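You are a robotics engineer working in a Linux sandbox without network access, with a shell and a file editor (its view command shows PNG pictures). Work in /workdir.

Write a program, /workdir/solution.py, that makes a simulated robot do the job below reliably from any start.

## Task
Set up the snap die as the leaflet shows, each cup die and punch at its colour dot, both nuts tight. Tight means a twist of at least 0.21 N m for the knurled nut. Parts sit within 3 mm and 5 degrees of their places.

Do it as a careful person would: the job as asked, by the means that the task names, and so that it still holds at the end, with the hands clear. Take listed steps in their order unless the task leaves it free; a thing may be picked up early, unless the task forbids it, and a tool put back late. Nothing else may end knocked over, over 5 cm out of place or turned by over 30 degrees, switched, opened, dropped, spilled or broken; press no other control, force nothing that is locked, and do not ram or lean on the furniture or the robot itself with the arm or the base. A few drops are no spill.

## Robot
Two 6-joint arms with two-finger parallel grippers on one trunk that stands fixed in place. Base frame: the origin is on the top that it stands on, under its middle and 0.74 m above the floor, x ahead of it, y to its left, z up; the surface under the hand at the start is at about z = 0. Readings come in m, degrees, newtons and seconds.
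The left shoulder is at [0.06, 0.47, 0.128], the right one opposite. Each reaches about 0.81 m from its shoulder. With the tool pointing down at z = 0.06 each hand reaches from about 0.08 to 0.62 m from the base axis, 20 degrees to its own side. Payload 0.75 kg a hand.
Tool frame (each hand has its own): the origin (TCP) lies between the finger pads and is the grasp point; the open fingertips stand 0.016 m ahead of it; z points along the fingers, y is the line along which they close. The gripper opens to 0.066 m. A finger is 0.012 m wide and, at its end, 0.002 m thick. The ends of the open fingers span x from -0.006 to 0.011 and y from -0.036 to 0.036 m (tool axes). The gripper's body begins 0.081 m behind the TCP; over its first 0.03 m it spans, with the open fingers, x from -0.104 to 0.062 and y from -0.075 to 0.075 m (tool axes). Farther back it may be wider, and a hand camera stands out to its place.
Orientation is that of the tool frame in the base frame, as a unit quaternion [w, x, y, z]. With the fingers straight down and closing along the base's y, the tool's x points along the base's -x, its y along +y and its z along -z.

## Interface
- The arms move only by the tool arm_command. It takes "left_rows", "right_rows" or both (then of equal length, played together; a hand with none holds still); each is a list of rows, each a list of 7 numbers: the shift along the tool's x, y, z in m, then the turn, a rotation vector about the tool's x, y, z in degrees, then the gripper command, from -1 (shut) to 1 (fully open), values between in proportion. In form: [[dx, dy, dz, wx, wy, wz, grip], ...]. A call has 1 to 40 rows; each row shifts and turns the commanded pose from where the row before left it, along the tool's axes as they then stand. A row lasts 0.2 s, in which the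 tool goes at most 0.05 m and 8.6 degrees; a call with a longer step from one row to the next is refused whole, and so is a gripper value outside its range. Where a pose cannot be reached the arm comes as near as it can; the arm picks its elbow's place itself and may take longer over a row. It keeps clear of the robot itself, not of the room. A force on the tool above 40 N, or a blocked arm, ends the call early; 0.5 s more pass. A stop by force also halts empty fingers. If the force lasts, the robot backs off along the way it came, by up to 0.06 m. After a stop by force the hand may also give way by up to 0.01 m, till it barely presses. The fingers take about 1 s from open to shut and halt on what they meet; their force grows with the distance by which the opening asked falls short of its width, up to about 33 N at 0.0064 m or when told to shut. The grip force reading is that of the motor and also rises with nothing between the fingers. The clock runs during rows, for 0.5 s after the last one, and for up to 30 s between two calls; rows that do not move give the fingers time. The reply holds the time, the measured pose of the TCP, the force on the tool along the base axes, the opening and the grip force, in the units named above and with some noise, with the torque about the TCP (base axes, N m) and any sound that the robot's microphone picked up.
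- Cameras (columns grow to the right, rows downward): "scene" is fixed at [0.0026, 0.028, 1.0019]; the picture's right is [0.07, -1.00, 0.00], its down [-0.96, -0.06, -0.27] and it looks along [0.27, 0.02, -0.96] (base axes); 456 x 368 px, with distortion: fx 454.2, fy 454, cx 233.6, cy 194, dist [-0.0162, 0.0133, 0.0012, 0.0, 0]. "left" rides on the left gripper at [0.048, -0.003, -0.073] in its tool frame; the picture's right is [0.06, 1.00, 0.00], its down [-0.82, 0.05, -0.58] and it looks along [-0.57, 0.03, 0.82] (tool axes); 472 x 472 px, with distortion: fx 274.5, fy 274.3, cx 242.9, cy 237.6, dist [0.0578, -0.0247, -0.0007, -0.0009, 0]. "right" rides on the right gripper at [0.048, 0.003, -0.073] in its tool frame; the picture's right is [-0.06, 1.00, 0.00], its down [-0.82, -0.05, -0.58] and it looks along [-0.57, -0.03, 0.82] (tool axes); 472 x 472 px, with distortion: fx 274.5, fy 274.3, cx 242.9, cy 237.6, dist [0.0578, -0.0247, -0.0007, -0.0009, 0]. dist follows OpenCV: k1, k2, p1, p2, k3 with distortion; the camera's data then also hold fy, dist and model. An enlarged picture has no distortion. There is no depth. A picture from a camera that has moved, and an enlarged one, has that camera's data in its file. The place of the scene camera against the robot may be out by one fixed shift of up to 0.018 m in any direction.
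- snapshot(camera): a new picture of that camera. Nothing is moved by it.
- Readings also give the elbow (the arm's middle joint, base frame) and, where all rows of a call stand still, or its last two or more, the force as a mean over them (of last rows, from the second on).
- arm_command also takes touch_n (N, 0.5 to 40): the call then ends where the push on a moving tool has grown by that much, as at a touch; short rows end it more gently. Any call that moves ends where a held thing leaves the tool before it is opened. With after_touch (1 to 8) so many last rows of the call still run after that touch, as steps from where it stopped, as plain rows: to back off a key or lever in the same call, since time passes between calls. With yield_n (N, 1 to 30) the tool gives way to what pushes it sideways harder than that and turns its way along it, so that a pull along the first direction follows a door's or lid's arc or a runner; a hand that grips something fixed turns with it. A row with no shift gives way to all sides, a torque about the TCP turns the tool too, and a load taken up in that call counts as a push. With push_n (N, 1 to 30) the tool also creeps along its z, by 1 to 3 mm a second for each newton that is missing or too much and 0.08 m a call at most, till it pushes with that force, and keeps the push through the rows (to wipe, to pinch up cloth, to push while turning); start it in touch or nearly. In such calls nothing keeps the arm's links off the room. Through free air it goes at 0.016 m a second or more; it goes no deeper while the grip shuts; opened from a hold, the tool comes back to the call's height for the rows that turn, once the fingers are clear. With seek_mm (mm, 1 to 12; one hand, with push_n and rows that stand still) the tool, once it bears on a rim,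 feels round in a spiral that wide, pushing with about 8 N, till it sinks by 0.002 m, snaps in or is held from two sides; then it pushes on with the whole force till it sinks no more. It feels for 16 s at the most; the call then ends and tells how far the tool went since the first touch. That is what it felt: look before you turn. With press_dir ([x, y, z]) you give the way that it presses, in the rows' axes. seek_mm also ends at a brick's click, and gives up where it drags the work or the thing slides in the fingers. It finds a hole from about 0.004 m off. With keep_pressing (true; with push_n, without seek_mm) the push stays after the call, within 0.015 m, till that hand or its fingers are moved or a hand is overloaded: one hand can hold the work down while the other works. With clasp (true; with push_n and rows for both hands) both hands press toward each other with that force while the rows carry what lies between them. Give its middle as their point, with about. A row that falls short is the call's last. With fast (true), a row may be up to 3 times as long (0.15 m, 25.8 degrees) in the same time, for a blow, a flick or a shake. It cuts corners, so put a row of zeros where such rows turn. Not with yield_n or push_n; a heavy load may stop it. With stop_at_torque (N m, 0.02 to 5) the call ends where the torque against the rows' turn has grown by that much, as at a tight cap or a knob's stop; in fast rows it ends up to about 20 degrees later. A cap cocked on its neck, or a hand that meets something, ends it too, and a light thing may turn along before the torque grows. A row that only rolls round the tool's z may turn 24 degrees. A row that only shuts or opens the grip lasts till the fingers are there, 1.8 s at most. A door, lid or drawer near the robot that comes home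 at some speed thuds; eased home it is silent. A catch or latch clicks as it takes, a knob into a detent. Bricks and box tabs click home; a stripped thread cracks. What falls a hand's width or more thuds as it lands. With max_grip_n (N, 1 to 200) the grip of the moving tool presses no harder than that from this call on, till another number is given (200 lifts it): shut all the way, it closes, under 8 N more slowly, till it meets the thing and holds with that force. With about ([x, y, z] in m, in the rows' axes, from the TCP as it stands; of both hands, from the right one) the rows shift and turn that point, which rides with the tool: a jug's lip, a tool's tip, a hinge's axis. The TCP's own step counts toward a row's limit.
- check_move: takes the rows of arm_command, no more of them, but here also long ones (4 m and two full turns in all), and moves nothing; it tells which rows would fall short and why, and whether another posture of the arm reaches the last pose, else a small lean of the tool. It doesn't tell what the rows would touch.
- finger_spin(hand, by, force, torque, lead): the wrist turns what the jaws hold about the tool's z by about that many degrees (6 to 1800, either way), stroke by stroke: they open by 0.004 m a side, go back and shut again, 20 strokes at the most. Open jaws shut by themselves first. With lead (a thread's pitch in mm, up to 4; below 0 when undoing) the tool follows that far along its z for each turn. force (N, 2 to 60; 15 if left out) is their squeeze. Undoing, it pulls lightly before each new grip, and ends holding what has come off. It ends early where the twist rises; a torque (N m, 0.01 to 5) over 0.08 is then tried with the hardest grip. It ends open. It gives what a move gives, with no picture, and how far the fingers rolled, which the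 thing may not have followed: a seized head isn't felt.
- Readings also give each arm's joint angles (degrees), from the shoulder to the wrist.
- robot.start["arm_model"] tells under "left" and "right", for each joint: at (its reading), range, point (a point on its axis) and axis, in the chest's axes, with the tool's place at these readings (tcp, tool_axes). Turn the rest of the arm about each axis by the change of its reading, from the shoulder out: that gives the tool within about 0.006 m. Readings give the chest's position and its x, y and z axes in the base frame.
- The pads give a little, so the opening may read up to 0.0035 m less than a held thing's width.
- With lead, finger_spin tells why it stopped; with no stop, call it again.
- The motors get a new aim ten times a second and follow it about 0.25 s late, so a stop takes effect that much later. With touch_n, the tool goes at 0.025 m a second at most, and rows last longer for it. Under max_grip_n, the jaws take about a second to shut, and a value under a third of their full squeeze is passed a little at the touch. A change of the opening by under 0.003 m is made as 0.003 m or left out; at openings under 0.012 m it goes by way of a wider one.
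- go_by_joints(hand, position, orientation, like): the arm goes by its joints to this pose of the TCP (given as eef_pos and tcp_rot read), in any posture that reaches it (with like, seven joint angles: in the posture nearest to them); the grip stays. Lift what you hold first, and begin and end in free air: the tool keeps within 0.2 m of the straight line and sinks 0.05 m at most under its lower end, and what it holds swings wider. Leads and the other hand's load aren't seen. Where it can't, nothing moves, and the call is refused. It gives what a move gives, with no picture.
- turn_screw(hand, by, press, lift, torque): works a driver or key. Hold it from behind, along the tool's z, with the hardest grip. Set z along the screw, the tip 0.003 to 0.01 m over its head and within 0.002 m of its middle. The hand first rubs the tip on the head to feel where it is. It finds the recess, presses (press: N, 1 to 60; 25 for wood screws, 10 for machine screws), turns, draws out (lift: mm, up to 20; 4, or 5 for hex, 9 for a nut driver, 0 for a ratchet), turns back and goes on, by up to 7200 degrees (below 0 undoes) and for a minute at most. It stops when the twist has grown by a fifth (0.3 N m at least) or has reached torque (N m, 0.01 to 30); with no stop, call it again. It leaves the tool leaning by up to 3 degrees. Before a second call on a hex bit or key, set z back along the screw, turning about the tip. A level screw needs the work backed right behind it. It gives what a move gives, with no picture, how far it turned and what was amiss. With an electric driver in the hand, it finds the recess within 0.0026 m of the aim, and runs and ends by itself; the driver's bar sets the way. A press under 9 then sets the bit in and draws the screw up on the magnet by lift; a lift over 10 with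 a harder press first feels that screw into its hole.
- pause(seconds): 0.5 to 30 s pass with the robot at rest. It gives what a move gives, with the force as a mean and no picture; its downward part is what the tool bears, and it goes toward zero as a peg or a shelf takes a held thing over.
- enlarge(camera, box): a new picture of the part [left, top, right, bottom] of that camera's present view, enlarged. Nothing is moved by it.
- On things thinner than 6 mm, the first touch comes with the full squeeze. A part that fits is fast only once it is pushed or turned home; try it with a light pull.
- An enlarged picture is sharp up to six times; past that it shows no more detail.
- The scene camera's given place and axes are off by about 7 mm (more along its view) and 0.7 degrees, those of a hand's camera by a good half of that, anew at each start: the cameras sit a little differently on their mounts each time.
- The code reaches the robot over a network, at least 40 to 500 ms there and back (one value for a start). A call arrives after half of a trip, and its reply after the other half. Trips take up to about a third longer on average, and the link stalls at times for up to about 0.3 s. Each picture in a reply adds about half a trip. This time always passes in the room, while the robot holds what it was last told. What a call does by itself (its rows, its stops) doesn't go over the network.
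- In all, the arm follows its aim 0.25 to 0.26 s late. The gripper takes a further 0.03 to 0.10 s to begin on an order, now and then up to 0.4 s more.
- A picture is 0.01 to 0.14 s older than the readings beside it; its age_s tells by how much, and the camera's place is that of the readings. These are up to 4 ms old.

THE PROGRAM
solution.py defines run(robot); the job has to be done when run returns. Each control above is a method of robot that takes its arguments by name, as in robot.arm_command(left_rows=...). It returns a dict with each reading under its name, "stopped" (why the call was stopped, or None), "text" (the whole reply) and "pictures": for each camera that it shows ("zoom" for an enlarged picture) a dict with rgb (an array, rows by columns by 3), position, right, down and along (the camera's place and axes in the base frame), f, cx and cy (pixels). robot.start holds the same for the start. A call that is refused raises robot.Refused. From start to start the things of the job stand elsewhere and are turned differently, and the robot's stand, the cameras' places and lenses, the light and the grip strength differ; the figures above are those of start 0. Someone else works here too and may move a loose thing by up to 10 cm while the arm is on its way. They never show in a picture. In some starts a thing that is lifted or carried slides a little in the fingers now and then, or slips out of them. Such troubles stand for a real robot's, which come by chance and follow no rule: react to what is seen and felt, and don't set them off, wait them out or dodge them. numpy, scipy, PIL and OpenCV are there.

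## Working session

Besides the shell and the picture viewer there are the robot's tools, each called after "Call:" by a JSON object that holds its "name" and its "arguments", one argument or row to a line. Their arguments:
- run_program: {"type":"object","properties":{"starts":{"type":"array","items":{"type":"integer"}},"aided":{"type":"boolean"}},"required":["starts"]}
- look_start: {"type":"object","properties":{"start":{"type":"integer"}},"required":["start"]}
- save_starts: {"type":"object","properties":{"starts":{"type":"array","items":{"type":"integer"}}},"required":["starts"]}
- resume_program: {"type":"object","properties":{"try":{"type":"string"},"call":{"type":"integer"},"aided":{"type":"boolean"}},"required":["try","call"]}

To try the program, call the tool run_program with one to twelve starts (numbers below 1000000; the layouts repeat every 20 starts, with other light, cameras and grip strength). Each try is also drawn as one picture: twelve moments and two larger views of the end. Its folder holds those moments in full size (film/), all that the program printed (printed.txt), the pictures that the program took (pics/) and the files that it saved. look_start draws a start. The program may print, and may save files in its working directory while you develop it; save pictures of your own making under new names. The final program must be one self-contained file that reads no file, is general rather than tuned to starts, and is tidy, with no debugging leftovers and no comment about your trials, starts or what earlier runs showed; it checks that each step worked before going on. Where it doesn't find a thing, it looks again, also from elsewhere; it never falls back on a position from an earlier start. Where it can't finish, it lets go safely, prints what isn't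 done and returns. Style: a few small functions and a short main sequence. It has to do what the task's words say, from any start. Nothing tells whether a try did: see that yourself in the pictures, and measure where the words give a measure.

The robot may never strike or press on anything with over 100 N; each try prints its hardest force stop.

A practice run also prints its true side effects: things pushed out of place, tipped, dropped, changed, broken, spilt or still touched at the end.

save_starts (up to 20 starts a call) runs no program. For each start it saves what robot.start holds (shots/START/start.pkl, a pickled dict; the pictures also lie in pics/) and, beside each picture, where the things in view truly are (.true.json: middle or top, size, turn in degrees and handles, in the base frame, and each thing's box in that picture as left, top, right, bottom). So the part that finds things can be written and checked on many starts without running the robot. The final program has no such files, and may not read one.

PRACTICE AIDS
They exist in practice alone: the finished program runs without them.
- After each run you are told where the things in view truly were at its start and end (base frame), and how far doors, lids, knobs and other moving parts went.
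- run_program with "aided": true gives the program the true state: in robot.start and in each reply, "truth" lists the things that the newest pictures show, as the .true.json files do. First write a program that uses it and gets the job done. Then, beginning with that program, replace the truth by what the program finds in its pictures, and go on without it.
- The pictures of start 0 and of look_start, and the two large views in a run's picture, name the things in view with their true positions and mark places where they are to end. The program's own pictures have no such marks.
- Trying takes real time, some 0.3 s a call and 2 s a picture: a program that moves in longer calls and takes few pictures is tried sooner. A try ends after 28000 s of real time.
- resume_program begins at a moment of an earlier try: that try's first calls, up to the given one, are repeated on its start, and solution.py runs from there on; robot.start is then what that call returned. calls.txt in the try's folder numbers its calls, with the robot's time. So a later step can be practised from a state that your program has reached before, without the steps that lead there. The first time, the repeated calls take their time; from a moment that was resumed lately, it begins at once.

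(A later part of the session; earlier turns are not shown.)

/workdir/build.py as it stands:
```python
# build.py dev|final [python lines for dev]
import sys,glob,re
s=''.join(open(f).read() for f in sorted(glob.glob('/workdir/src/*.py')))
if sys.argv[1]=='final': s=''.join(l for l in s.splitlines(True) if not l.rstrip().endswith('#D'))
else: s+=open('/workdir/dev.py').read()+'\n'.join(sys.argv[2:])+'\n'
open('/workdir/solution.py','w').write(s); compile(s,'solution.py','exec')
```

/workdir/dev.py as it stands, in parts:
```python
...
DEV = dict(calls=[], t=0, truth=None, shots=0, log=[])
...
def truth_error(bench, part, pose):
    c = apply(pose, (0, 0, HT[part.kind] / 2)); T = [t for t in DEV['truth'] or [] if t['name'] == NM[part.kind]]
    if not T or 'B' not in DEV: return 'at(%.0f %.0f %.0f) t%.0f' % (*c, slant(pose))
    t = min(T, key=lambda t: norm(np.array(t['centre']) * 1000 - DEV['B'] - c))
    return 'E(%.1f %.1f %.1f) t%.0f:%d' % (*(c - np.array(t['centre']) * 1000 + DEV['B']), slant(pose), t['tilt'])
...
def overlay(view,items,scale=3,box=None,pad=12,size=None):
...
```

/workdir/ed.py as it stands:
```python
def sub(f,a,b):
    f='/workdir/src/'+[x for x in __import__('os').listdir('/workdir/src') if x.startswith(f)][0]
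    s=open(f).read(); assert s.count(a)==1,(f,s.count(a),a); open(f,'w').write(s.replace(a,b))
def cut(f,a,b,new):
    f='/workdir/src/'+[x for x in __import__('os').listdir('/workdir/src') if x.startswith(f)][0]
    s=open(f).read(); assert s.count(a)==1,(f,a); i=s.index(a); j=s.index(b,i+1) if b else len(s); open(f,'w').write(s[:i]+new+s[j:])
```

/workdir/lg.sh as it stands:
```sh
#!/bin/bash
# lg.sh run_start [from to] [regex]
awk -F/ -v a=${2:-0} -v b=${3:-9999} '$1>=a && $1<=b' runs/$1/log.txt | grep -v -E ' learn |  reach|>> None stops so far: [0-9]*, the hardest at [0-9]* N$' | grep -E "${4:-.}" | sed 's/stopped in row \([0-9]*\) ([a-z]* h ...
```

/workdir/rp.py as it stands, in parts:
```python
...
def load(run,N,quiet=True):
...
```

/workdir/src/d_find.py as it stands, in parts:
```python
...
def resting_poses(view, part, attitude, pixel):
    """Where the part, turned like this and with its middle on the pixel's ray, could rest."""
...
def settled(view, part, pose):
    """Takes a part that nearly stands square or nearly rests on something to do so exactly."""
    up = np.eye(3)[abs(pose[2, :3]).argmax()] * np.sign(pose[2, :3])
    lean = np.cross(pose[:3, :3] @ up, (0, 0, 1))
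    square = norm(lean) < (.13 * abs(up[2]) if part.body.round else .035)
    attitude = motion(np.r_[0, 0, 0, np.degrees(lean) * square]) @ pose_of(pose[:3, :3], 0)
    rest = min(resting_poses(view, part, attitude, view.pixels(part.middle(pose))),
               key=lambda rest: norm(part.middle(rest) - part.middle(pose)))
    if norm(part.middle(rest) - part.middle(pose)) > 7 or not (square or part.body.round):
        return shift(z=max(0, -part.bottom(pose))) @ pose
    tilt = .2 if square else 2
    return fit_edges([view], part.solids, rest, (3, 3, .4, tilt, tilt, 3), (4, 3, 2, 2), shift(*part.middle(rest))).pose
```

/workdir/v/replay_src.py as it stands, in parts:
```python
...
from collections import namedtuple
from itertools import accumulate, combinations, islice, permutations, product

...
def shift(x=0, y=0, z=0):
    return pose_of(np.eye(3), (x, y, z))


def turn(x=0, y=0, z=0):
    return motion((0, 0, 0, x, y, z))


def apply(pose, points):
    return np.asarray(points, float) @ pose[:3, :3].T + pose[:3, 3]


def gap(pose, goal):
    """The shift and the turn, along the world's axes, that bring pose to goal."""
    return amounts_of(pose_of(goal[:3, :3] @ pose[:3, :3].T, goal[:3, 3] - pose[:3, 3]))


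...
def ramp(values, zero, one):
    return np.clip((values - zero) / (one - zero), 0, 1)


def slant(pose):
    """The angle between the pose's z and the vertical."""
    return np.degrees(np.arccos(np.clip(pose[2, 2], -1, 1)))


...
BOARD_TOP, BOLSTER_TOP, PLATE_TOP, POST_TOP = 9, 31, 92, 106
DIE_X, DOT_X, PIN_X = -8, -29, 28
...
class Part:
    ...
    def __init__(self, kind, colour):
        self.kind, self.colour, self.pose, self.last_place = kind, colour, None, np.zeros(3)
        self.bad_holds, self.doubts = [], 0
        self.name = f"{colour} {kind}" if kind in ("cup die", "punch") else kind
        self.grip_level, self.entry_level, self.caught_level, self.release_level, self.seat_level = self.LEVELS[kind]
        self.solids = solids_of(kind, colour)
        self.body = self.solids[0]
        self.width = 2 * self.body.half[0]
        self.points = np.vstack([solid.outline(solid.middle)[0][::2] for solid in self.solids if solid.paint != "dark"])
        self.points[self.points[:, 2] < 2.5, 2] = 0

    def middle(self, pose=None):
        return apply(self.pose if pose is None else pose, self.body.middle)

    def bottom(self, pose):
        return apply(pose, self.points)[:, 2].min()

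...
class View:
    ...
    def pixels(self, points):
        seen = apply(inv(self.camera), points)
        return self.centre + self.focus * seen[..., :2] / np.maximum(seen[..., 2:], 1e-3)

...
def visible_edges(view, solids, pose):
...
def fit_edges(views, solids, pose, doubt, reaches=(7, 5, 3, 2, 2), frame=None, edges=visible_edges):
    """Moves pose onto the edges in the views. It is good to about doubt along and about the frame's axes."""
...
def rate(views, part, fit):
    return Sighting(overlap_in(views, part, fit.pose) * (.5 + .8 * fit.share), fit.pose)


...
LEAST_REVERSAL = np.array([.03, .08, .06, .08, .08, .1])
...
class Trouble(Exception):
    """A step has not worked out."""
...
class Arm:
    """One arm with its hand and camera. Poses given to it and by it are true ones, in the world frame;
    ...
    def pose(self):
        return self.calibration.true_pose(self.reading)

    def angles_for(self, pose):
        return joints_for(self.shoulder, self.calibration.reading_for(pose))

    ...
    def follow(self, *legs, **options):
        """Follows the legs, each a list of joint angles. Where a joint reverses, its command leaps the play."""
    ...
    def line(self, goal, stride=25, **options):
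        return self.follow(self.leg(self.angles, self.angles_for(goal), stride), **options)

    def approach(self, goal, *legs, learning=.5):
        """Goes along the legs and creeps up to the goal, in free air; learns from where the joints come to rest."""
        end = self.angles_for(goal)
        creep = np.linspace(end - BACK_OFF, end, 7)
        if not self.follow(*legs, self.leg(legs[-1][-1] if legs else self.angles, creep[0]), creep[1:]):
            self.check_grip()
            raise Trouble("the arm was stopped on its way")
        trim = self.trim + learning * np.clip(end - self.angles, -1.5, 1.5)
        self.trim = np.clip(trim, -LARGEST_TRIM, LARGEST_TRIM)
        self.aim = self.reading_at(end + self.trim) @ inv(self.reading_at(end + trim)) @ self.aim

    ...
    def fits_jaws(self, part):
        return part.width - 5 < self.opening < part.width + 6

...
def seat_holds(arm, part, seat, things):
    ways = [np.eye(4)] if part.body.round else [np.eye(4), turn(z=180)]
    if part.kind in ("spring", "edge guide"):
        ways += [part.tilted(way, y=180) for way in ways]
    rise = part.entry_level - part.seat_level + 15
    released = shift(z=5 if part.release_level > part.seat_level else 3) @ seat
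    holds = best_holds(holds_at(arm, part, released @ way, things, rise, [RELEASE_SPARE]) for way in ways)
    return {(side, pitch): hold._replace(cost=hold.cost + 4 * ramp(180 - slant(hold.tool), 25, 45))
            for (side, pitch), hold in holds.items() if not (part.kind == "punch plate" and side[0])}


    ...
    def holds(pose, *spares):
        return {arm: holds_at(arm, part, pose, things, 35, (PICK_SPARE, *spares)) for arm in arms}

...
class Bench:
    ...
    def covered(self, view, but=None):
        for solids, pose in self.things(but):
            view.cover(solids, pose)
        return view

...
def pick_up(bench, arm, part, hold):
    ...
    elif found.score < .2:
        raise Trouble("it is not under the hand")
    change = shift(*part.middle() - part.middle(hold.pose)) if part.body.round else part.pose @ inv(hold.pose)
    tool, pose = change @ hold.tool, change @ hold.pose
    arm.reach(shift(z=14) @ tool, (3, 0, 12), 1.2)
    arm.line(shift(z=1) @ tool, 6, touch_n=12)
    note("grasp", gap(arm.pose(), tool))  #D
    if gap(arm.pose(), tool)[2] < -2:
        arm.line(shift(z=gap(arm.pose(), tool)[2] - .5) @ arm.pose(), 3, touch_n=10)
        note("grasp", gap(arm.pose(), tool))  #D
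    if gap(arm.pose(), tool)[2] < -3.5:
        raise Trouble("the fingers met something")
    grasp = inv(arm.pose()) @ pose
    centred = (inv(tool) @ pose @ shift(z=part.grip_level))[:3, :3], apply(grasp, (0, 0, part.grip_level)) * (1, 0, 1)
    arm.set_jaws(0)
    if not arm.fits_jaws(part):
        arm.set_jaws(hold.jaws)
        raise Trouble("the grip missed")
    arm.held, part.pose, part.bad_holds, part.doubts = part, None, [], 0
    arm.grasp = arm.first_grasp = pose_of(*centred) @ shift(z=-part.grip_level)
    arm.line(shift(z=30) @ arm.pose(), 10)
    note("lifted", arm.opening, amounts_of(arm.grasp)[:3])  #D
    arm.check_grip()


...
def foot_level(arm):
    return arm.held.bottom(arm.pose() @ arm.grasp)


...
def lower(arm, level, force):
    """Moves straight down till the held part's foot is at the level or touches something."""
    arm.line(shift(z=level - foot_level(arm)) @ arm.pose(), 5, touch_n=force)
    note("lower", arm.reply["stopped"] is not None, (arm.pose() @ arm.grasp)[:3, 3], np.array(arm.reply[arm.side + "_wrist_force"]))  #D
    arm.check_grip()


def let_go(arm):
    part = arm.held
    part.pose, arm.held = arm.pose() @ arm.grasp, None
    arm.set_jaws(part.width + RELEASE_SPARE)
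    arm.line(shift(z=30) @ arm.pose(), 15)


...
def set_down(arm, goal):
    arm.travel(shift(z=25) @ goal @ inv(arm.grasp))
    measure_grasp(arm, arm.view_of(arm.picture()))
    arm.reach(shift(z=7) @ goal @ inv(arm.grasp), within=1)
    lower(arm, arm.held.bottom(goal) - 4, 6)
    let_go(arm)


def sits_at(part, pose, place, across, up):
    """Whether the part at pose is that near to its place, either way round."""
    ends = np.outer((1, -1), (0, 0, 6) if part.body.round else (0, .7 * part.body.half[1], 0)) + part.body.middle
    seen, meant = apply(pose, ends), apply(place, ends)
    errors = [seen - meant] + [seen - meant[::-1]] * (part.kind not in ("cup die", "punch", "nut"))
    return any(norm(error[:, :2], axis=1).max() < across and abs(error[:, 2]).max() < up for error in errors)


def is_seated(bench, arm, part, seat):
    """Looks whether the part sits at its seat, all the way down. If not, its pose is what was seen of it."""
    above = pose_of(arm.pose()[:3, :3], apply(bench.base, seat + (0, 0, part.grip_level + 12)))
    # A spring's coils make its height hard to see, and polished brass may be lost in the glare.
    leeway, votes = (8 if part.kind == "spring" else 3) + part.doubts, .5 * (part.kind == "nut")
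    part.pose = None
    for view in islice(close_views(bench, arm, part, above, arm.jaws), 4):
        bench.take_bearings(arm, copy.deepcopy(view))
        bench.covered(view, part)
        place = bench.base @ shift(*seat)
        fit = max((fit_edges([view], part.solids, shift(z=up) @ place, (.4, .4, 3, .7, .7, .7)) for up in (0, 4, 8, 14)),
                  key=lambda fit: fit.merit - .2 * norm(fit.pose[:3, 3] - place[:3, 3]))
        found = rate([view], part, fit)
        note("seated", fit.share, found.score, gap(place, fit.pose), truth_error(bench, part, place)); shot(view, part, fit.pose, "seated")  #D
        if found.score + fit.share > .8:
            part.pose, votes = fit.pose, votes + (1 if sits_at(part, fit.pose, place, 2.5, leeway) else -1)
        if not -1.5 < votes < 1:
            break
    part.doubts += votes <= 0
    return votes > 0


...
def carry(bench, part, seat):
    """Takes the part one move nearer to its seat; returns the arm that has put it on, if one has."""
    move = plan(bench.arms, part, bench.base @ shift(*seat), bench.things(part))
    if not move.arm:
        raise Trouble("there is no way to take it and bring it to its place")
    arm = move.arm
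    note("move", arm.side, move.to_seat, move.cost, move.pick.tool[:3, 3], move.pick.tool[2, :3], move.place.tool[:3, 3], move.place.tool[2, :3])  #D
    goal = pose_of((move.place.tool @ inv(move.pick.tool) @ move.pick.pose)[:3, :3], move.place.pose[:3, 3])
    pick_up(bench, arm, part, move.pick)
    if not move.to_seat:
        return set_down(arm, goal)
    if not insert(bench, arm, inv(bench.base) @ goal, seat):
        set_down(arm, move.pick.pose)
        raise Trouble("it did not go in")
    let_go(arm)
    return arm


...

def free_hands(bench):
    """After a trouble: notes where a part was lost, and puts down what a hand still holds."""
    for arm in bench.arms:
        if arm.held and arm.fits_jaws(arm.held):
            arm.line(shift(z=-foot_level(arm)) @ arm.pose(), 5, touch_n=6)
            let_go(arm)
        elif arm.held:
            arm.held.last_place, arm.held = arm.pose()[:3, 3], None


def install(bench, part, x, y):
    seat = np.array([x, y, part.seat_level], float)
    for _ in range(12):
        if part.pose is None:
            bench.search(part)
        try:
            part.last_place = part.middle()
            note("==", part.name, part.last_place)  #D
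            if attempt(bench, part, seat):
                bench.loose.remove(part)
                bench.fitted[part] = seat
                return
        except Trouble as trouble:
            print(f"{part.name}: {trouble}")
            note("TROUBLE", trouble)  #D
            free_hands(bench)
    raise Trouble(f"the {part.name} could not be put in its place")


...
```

```bash
cd /workdir && W=130 ./lg.sh 027_start108 370 430 'lineup|lower|move|inhand|lifted' | head -48
```

```text
374/1168 lifted 26.70 [7.1 0 20.7]
376/1173 inhand 0.92 29.88 [-1.1 -0.1 -0.3 -0.2 -0.2 0]
376/1173 lineup [-3.0 -1.7 -7.9 0.2 0 0.3] E(-1.5 -0.8 -0.2) t0:1
379/1179 inhand 0.91 29.27 [-1.0 -0.1 -0.4 -0.1 -0.2 0]
379/1179 lineup [-0.1 0.1 -0.8 -0.1 0 -0.1] E(-1.1 -0.6 0.2) t0:1
380/1183 lower True [-9.3 84.4 100.0] [-3.0 -6.8 -1.7]
381/1184 lower False [-9.4 84.5 102.9] [1.4 4.1 1.5]
383/1188 inhand 0.93 30.60 [-1.1 0 -0.3 -0.1 0 0]
383/1188 lineup [-0.9 0 -15.4 0.3 0 0.3] E(-1.3 -0.6 0.1) t0:0
386/1194 inhand 0.90 29.14 [-1.1 -0.1 -0.3 0 0 0]
386/1194 lineup [0.4 1.6 0.2 0.1 0.3 -0.1] E(-0.7 -0.1 -0.3) t0:0
388/1198 inhand 0.90 28.64 [-1.1 -0.1 -0.3 0 0 0]
388/1198 lineup [0.1 -0.1 1.0 0 -0.1 0] E(-1.5 -0.4 0.1) t0:0
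389/1201 lower True [-9.6 85.6 109.1] [-3.0 -7.1 -2.0]
391/1204 inhand 0.93 30.92 [-1.1 0 -0.3 0 0.1 0]
391/1204 lineup [0.6 -0.4 -13.7 0.1 -0.3 0.1] E(-0.9 -0.6 -0.3) t0:0
396/1216 inhand 0.91 29.14 [-1.1 -0.1 -0.3 0 0 0]
396/1216 lineup [-0.1 0.4 -0.1 -0.1 0.2 -0.2] E(-1.1 0 0.3) t0:0
397/1219 lower True [-9.5 84.5 107.0] [-3.1 -6.8 -2.2]
399/1222 inhand 0.92 30.95 [-1.1 0 -0.3 -0.1 0.1 0]
399/1222 lineup [0.2 -0.6 -15.6 0 -0.2 0.2] E(-1.3 -0.3 0.6) t0:0
404/1234 inhand 0.90 29.15 [-1.1 -0.1 -0.4 0 0.1 0]
404/1234 lineup [-0.3 -0.8 2.0 -0.1 0.2 -0.3] E(-0.7 0.3 0.9) t0:0
405/1237 lower True [-8.2 86.3 108.0] [-3.9 -6.7 -1.3]
407/1240 inhand 0.94 30.99 [-1.2 0 -0.3 -0.1 0.2 0]
407/1240 lineup [-0.2 -0.6 -17.2 0.5 -0.4 0.1] E(-1.1 -0.6 -0.5) t1:1
411/1249 inhand 0.93 30.41 [-1.2 -0.1 -0.3 0 0.2 0]
411/1249 lineup [0.4 0.3 -0.6 -0.1 0 -0.1] E(-0.8 0.1 2.0) t0:0
412/1252 lower True [-9.9 85.3 107.9] [-3.5 -6.9 -3.2]
414/1256 inhand 0.93 30.26 [-1.2 -0.1 -0.3 0 0.3 0]
414/1256 lineup [-0.3 -1.4 -20.6 -0.1 0.2 -0.3] E(-1.1 0.1 -0.2) t0:0
419/1268 inhand 0.91 30.24 [-1.1 -0.1 -0.3 0 0.3 0]
419/1268 lineup [-0.3 0 -1.7 0 0 0.1] E(-0.7 0.1 0.4) t0:0
420/1270 lower True [-9.4 85.3 106.4] [-2.4 -7.2 -2.2]
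422/1274 inhand 0.94 30.59 [-1.2 0 -0.3 -0.1 0.5 0]
422/1274 lineup [1.5 -0.3 -24.0 0.1 -0.1 0.1] E(-1.3 -0.6 1.6) t0:0
426/1283 inhand 0.93 30.02 [-1.1 0 -0.3 0 0.5 0]
426/1283 lineup [0.2 -0.7 -1.0 0.3 0 -0.1] E(-1.4 -0.5 0.1) t0:0
427/1286 lower False [-8.6 84.6 99.2] [0.4 -1.3 6.8]
```

```bash
cd /workdir && W=130 ./lg.sh 027_start114 298 338 'lineup|lower|move|lifted';  W=130 ./lg.sh 027_start89 325 385 'lineup|lower|move|lifted'
```

```text
302/758 lifted 26.70 [5.2 0 21.2]
304/763 lineup [-0.6 0.7 -10.3 0.1 0.1 -0.2] E(0.2 1.1 0.8) t0:1
306/766 lineup [-0.3 0.2 0.7 0.2 0.1 0] E(0.5 1.5 0.1) t0:1
307/768 lower True [-7.7 85.8 99.8] [-1.2 -0.8 -7.1]
308/770 lower False [-8.1 85.3 103.1] [0.4 1.9 0.5]
310/773 lineup [0.3 -0.2 -18.9 -0.3 0 0.2] E(0.2 1.0 0.1) t0:0
315/783 lineup [0.4 0 0.7 0.3 0 -0.3] E(-0.3 0.9 1.3) t0:0
316/786 lower True [-7.8 85.9 99.7] [-0.3 -1.0 -6.1]
317/787 lower False [-8.3 85.7 104.4] [2.3 3.3 0.7]
319/790 lineup [1.0 -0.1 -18.3 0 0.1 0.1] E(0.8 0.7 1.0) t0:0
323/798 lineup [-0.6 0.3 -1.7 0 -0.1 0.5] E(0.7 1.5 0.2) t0:0
324/801 lower True [-7.7 86.0 99.7] [-1.2 -0.5 -5.6]
325/802 lower False [-8.2 85.4 102.9] [-0.7 -0.4 -2.9]
327/805 lineup [0.7 -0.9 -18.1 -0.1 0.1 0.1] E(0.9 0.7 0.4) t0:0
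330/811 lineup [-0.5 -0.4 -1.2 -0.1 0.1 0.1] E(0.6 1.0 0.8) t0:0
331/813 lower True [-7.6 85.5 104.4] [-2.6 -4.1 -3.8]
333/816 lineup [0.1 -0.3 -18.5 0.9 -0.1 0.1] E(0.6 1.0 0.8) t1:2
335/820 lineup [-0.1 0.6 -1.3 -0.1 -0.2 0.2] E(0.2 1.2 0.7) t0:1
336/822 lower False [-8.1 86.0 99.4] [2.9 1.4 6.3]
329/766 lifted 27.90 [5.9 0 21.8]
331/771 lineup [1.1 -2.1 -6.8 0.5 -0.7 0.3] E(0.9 1.2 0) t1:1
336/781 lineup [-0.4 0 0.8 0.1 -0.1 -0.5] E(0.4 0.7 0.6) t0:0
337/783 lower True [-7.4 86.1 99.6] [-1.3 -1.4 -6.9]
338/784 lower False [-6.7 85.8 103.3] [1.6 5.4 0.8]
340/788 lineup [0 0.8 -21.1 -0.1 0.1 0.2] E(-0.1 0.8 -0.4) t0:0
343/793 lineup [-0.2 0 1.1 -0.3 -0.3 -0.2] E(0 0.4 0.3) t0:0
344/795 lower True [-8.0 85.0 99.7] [-3.0 -5.8 -1.7]
345/796 lower False [-8.2 84.6 101.9] [1.3 2.4 2.0]
347/799 lineup [1.3 1.3 -15.0 0.7 -0.3 -0.2] E(0.7 0.2 0.3) t1:1
352/809 lineup [-0.1 -1.3 1.0 -0.1 0.3 0.2] E(0.2 0.6 0.9) t0:0
357/820 lineup [-0.7 0.8 4.7 0.3 -0.3 0.3] E(0.6 1.0 0.1) t0:0
360/825 lineup [-0.4 -0.1 -1.9 -0.1 0.1 0.2] E(0.2 0.7 0.1) t0:0
361/827 lower True [-7.5 85.6 99.8] [-1.3 -1.4 -6.6]
362/828 lower False [-8.3 84.5 104.9] [-0.7 -2.1 0]
364/832 lineup [1.0 0.4 -18.8 0.2 -0.1 0.1] E(0 1.3 0.7) t0:0
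368/839 lineup [0.2 0.4 -0.7 0 0 -0.1] E(-0.2 0.7 0.4) t0:0
369/842 lower True [-7.3 86.7 99.6] [-0.3 -2.4 -7.3]
370/843 lower False [-8.1 86.1 105.0] [-1.3 -3.3 -0.6]
372/846 lineup [1.3 -0.9 -24.4 -0.1 0.2 -0.2] E(-0.1 0.7 -0.3) t0:0
377/856 lineup [0 1.0 5.3 0.4 -0.1 0.1] E(0.8 0.7 -0.5) t0:1
380/862 lineup [0 -0.2 -0.2 0.2 -0.1 0.1] E(-0.1 0.9 0.5) t0:0
381/864 lower True [-8.1 85.8 99.4] [-2.6 -5.4 -4.6]
```

```bash
cd /workdir && cp -r src src_027 && cat ed.py && python - <<'E'
from ed import *
sub('e','''        trim = self.trim + learning * np.clip(end - self.angles, -1.5, 1.5)
''','''        trim = self.trim + learning * (end - self.angles) / max(1, abs(end - self.angles).max() / 2)
''')
sub('e','''    def approach(self, goal''','''    def sink(self, depth, force, stride=5):
        """Goes straight down till it touches. The shoulder never backs up, for its friction would feel like a touch."""
        leg = np.array(self.leg(self.angles, self.angles_for(shift(z=-depth) @ self.pose()), stride))
        leg[:, 1] = np.maximum.accumulate(np.maximum(leg[:, 1], self.angles[1] + 1.1 * LEAST_REVERSAL[1]))
        self.follow(leg, touch_n=force)

    def approach(self, goal''')
sub('h','''    arm.line(shift(z=level - foot_level(arm)) @ arm.pose(), 5, touch_n=force)
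''','''    arm.sink(foot_level(arm) - level, force)
''')
sub('h','''        arm.line(shift(z=gap(arm.pose(), tool)[2] - .5) @ arm.pose(), 3, touch_n=10)
''','''        arm.sink(.5 - gap(arm.pose(), tool)[2], 10, 3)
''')
sub('h','''    arm.held, part.pose, part.bad_holds, part.doubts = part, None, [], 0
''','''    arm.held, part.pose, part.source, part.bad_holds, part.doubts = part, None, pose, [], 0
''')
sub('a','''        self.bad_holds, self.doubts = [], 0
''','''        self.source, self.bad_holds, self.doubts = None, [], 0
''')
sub('h','''        set_down(arm, move.pick.pose)
        raise Trouble("it did not go in")''','''        raise Trouble("it did not go in")''')
cut('h','def free_hands(bench):','def install(','''def free_hands(bench):
    """After a trouble: puts what a hand still holds back where it came from, and notes where a part was lost."""
    for arm, tries in product(bench.arms, range(4)):
        if arm.held and not arm.fits_jaws(arm.held):
            arm.held.last_place, arm.held = arm.pose()[:3, 3], None
        elif arm.held and tries < 3:
            with suppress(Trouble):
                set_down(arm, arm.held.source)
        elif arm.held:
            arm.sink(foot_level(arm), 12)
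            let_go(arm)


''')
sub('a','from itertools import','from contextlib import suppress\nfrom itertools import')
sub('h','''    """Whether the part at pose is that near to its place, either way round."""''','''    """Whether the part at pose is that near to its place, either way round, and no higher than by up."""''')
sub('h','''< across and abs(error[:, 2]).max() < up for error in errors)''','''< across and -up - 3 < error[:, 2].min() <= error[:, 2].max() < up
               for error in errors)''')
cut('d','    rest = min(resting_poses(view, part, attitude','\n\n\n','''    rests = [(norm(part.middle(rest) - part.middle(pose)), rest)
             for rest in resting_poses(view, part, attitude, view.pixels(part.middle(pose)))]
    if min(way for way, _ in rests) > 7 or not (square or part.body.round):
        return shift(z=max(0, -part.bottom(pose))) @ pose
    tilt = .2 if square else 2
    return max((fit_edges([view], part.solids, rest, (3, 3, .4, tilt, tilt, 3), (4, 3, 2, 2), shift(*part.middle(rest)))
                for way, rest in rests if way < 15), key=lambda fit: fit.merit).pose''')
sub('f','''    return {(side, pitch): hold._replace(cost=hold.cost + 4 * ramp(180 - slant(hold.tool), 25, 45))
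            for (side, pitch), hold in holds.items() if not (part.kind == "punch plate" and side[0])}
''','''
    def clumsiness(tool):
        """A hand that leans far, or an elbow that is nearly straight, can't be steered finely."""
        return 4 * ramp(180 - slant(tool), 25, 45) + 5 * ramp(arm.angles_for(shift(z=rise) @ tool)[2], 48, 40)

    return {(side, pitch): hold._replace(cost=hold.cost + clumsiness(hold.tool))
            for (side, pitch), hold in holds.items() if not (part.kind == "punch plate" and side[0])}
''')
E
tail -22 src/d_find.py; cat t7.py
```

```text
def sub(f,a,b):
    f='/workdir/src/'+[x for x in __import__('os').listdir('/workdir/src') if x.startswith(f)][0]
    s=open(f).read(); assert s.count(a)==1,(f,s.count(a),a); open(f,'w').write(s.replace(a,b))
def cut(f,a,b,new):
    f='/workdir/src/'+[x for x in __import__('os').listdir('/workdir/src') if x.startswith(f)][0]
    s=open(f).read(); assert s.count(a)==1,(f,a); i=s.index(a); j=s.index(b,i+1) if b else len(s); open(f,'w').write(s[:i]+new+s[j:])
    """The part, refitted near its last pose."""
    starts = [match_paint(view, part, pose, slack).pose for pose in part.either_way(part.pose)]
    fits = [fit_edges([view], part.solids, start, (3, 3, 1.5, 2, 2, 2), frame=shift(*part.middle(start))) for start in starts]
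    note("ways", *[np.array([fit.merit, 100 * fit.share, 100 * rate([view], part, fit).score]) for fit in fits], quiet=True)  #D
    return rate([view], part, max(fits, key=lambda fit: fit.merit))


def settled(view, part, pose):
    """Takes a part that nearly stands square or nearly rests on something to do so exactly."""
    up = np.eye(3)[abs(pose[2, :3]).argmax()] * np.sign(pose[2, :3])
    lean = np.cross(pose[:3, :3] @ up, (0, 0, 1))
    square = norm(lean) < (.13 * abs(up[2]) if part.body.round else .035)
    attitude = motion(np.r_[0, 0, 0, np.degrees(lean) * square]) @ pose_of(pose[:3, :3], 0)
    rests = [(norm(part.middle(rest) - part.middle(pose)), rest)
             for rest in resting_poses(view, part, attitude, view.pixels(part.middle(pose)))]
    if min(way for way, _ in rests) > 7 or not (square or part.body.round):
        return shift(z=max(0, -part.bottom(pose))) @ pose
    tilt = .2 if square else 2
    return max((fit_edges([view], part.solids, rest, (3, 3, .4, tilt, tilt, 3), (4, 3, 2, 2), shift(*part.middle(rest)))
                for way, rest in rests if way < 15), key=lambda fit: fit.merit).pose


from t9 import *
def setup(s):
    b=bench_of(s); P=[]
    for k,c in [('cup die','red'),('edge guide','yellow'),('spring','blue'),('punch plate','dark'),('punch','red'),('nut','yellow')]:
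        for t in sorted([t for t in TR[s%20] if t['name']==NM[k]],key=lambda t:-t['centre'][1]):
            c0=np.array(t['centre'])*1000-DEV['B']; tilt,yaw=t['tilt'],t['yaw']
            p=Part(k,c); att=np.eye(4) if p.body.round else turn(z=yaw-90)
            if tilt>=15: att=att@turn(y=tilt*(np.sign(att[0,0]) if k=='punch plate' else 1))
            p.pose=shift(*c0)@att@shift(z=-HT[k]/2); P.append(p)
    return b.arms,P
if __name__=='__main__':
  for s in map(int,sys.argv[1:]):
    arms,P=setup(s); fixed=list(BOLSTER); t0=time.time(); line=[]
    seats=[(DIE_X,-34),(DIE_X,34),(DIE_X,0),(PIN_X,0),(DIE_X,85),(DIE_X,-85),(DIE_X,0),(DIE_X,0),(DIE_X,-34),(DIE_X,34),(DIE_X,85),(DIE_X,-85)]
    for i,(p,xy) in enumerate(zip(P,seats)):
        seat=shift(*xy,p.seat_level); things=SURROUNDINGS+[(fixed+HOLDERS,np.eye(4))]+[(q.solids,q.pose) for q in P[i+1:]]; o=p.kind[-3:]; worst=0
        for it in range(4):
            m=plan(arms,p,seat,things)
            if m.arm is None: o+=' FAIL'; worst=99; break
            ln=lambda t:np.degrees(np.arcsin(np.clip(t[2,0],-1,1)))
            o+=' %s%.0f/%.0f:%.1f'%(m.arm.side[0],ln(m.pick.tool),ln(m.place.tool),m.pick.cost+m.place.cost); worst=max(worst,m.pick.cost+m.place.cost+2*it)
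            if m.to_seat: break
            p.pose=m.place.pose
        fixed+=[so.shifted(seat[:3,3]) for so in p.solids]
        if worst>1.5: line.append(o)
    print(s,len(P),*line,'%.0fs'%(time.time()-t0),sep='|',flush=True)
```

```bash
cd /workdir && (python t7.py 0 1 2 3 4 5 6 7 8 9 > o1 2>&1 & python t7.py 10 11 12 13 14 15 16 17 18 19 > o2 2>&1; wait); cat o1 o2 | cut -c1-250
```

```text
0|12|nch r-30/-30:2.7|nut l-23/-23:2.2|25s
1|12|23s
2|12|ate l-7/-7:0.7 l-7/-7:0.7|28s
3|12|ing l-7/-7:0.1 r-0/-0:0.0|25s
4|12|ing l-7/-7:0.1 r-0/-0:0.0|24s
5|12|ing l-7/-7:0.1 r-0/-0:0.0|24s
6|12|21s
7|12|ing l-7/-7:0.1 r-0/-0:0.0|24s
8|12|die l45/-44:5.4 l-45/45:5.2 l-0/-0:0.3|ide r30/-60:8.4 l-68/22:5.1|ate r-15/-15:2.0 r-7/-7:0.7|94s
9|12|ing l-7/-7:0.1 r-0/-0:0.0|25s
10|12|ing l-7/-7:0.1 r-0/-0:0.0|25s
11|12|ing l-7/-7:0.1 r-0/-0:0.0|26s
12|12|ing l-7/-7:0.1 r-0/-0:0.0|25s
13|12|ing l-7/-7:0.1 r-0/-0:0.0|24s
14|12|die r45/-45:5.2 r-45/45:5.2 r-0/-0:0.2|ing l-7/-7:0.1 r-0/-0:0.0|45s
15|12|ing l-7/-7:0.1 r-0/-0:0.0|ate l-15/-15:0.8 r-0/-0:0.6|30s
16|12|ing l-7/-7:0.1 r-0/-0:0.0|26s
17|12|ing l-7/-7:0.1 r-0/-0:0.0|25s
18|12|ing l-7/-7:0.1 r-0/-0:0.0|23s
19|12|ing l-7/-7:0.1 r-0/-0:0.0|26s
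```

```bash
cd /workdir && cat > t39.py <<'E'
import rp,sys,numpy as np,glob,os
src=rp.source
def source(extra=''):
    G={}
    s=''.join(open(f).read() for f in sorted(glob.glob('/workdir/src_027/*.py')))+open('/workdir/dev.py').read()+'''
CASES=[]
_vo=Arm.view_of
def vo(s,p):
    v=_vo(s,p)
    if len(DEV['calls'])>104 and (not CASES or CASES[-1][0]!=len(DEV['calls'])): CASES.append((len(DEV['calls']),copy.deepcopy(v)))
    return v
Arm.view_of=vo
'''
    exec(compile(s,'x','exec'),G); return G
rp.source=source
G=rp.load('runs/027_start96',136); globals().update(G)
import pickle
part=[p for p in bench.loose if p.name=='yellow cup die'][0]; part.pose=None
ims=[]
for n,view in CASES:
    bench.covered(view,part)
    mouth=bench.base@shift(DIE_X,0,BOLSTER_TOP)
    starts=[mouth@turn(z=yaw)@turn(y=tilt)@shift(z=-5) for tilt in (15,30) for yaw in range(0,360,45)]+[mouth@shift(z=z) for z in (-11,-6,0)]
    fits=[fit_edges([view],part.solids,s,(2,2,2,6,6,6),frame=shift(*part.middle(s))) for s in starts]
    f=max(fits,key=lambda f:f.merit)
    print(n,'share %.2f merit %.1f score %.2f'%(f.share,f.merit,rate([view],part,f).score),apply(f.pose,(0,0,12.5)),slant(f.pose).round())
    if len(visible_edges(view,part.solids,f.pose)[0]): ims.append(overlay(view,[(part.solids,f.pose)],3,pad=25,size=260))
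ims+= [0*ims[0]]*(-len(ims)%5)
cv2.imwrite('v/a.png',np.vstack([np.hstack(ims[i:i+5]) for i in range(0,len(ims),5)]))
E
time python t39.py
```

```text
yellow cup die: it does not sit right
yellow cup die: it is not where it was
yellow cup die: it is not where it was
107 share 0.76 merit 25.8 score 0.89 [-6.8 -3.6 40.5] 34.0
109 share 0.70 merit 42.2 score 0.77 [-5.9 -4.7 39.4] 33.0
111 share 0.64 merit 36.9 score 0.77 [-5.2 -2.8 41. ] 32.0
113 share 0.69 merit 41.7 score 0.81 [-6.2 -4.  40.9] 32.0
115 share 0.00 merit 0.0 score 0.00 [-6.1  0.1 39.6] 15.0
117 share 0.72 merit 33.6 score 0.66 [-8.1 -1.  42.4] 25.0
119 share 0.00 merit 0.0 score 0.00 [-6.1  0.1 39.6] 15.0
122 share 0.72 merit 42.4 score 0.80 [-5.8 -3.7 40.8] 34.0
125 share 0.62 merit 32.8 score 0.73 [-5.8 -4.4 41.8] 32.0
128 share 0.67 merit 37.9 score 0.79 [-6.2 -3.9 39.6] 33.0
131 share 0.75 merit 47.6 score 0.74 [-6.2 -4.1 39.3] 32.0
133 share 0.76 merit 47.8 score 0.56 [-6.  -3.2 38.1] 38.0
135 share 0.63 merit 33.7 score 0.73 [-5.5 -4.3 38.4] 31.0
real	1m23.591s
user	1m26.373s
sys	0m0.609s
```

```bash
cd /workdir && python - <<'E'
from ed import *
sub('d','''def settled(view, part, pose):''','''def cocked(view, part, mouth):
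    """The part as it would best fit the view if it were stuck at a slant in the mouth of its hole."""
    starts = [mouth @ turn(z=yaw) @ turn(y=tilt) @ shift(z=-5) for tilt, yaw in product((15, 30), range(0, 360, 45))]
    fits = [fit_edges([view], part.solids, start, np.repeat((2, 6), 3), frame=shift(*part.middle(start))) for start in starts]
    return rate([view], part, max(fits, key=lambda fit: fit.merit))


def settled(view, part, pose):''')
sub('d','''    if min(way for way, _ in rests) > 7 or not (square or part.body.round):
        return shift(z=max(0, -part.bottom(pose))) @ pose
    tilt = .2 if square else 2
    return max((fit_edges([view], part.solids, rest, (3, 3, .4, tilt, tilt, 3), (4, 3, 2, 2), shift(*part.middle(rest)))
                for way, rest in rests if way < 15), key=lambda fit: fit.merit).pose
''','''    if min(way for way, _ in rests) < 7 and (square or part.body.round):
        tilt = .2 if square else 2
        fit = max((fit_edges([view], part.solids, rest, (3, 3, .4, tilt, tilt, 3), (4, 3, 2, 2), shift(*part.middle(rest)))
                   for way, rest in rests if way < 15), key=lambda fit: fit.merit)
        if square or fit.share > fit_edges([view], part.solids, pose, np.full(6, .1), [2]).share - .15:
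            return fit.pose
    return shift(z=max(0, -part.bottom(pose))) @ pose
''')
sub('h','''        if not -1.5 < votes < 1:
''','''        elif part.kind == "cup die":
            found = cocked(view, part, place @ shift(z=part.entry_level - part.seat_level))
            if found.score > .6 and slant(found.pose) > 10:
                part.pose, votes = found.pose, votes - 1
        if not -1.5 < votes < 1:
''')
E
cat > t40.py <<'E'
import rp,sys,numpy as np,glob,os
def source(extra=''):
    G={}
    s=''.join(open(f).read() for f in sorted(glob.glob('/workdir/src_027/*.py')))+open('/workdir/dev.py').read()+'''
_settled=settled
'''+open('/workdir/src/d_find.py').read().split('def settled')[1].join(['def settled_new',''])+'''
def settled(view,part,pose):
    a=_settled(view,part,pose); b=settled_new(view,part,pose)
    if norm(part.middle(a)-part.middle(b))>.3: print('DIFF',len(DEV['calls']),part.name,truth_error(DEV['bench'],part,a),truth_error(DEV['bench'],part,b),flush=True)
    return a
'''
    exec(compile(s,'x','exec'),G); return G
rp.source=source
for r in sys.argv[1:]:
    print(r,flush=True); G=rp.load('runs/027_start'+r,9999)
E
(timeout 560 python t40.py 96 88 > o1 2>&1 & timeout 560 python t40.py 98 91 > o2 2>&1; wait); cat o1 o2 | uniq | cut -c1-150
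```

```text
96
DIFF 89 yellow cup die E(4.8 6.8 -9.5) t0:0 E(-0.3 1.2 -0.5) t0:0
DIFF 91 yellow cup die E(1.8 4.2 -9.4) t0:0 E(-0.4 1.2 0.0) t0:0
yellow cup die: it does not sit right
yellow cup die: it is not where it was
yellow cup die: it is not under the hand
The snap die is set up.
88
98
red cup die: it is not where it was
red cup die: it does not sit right
yellow punch: it is not where it was
The snap die is set up.
91
The snap die is set up.
```

```bash
cd /workdir && python build.py dev && python -c "import ast;ast.parse(open('solution.py').read())"
```

```text
(no output)
```

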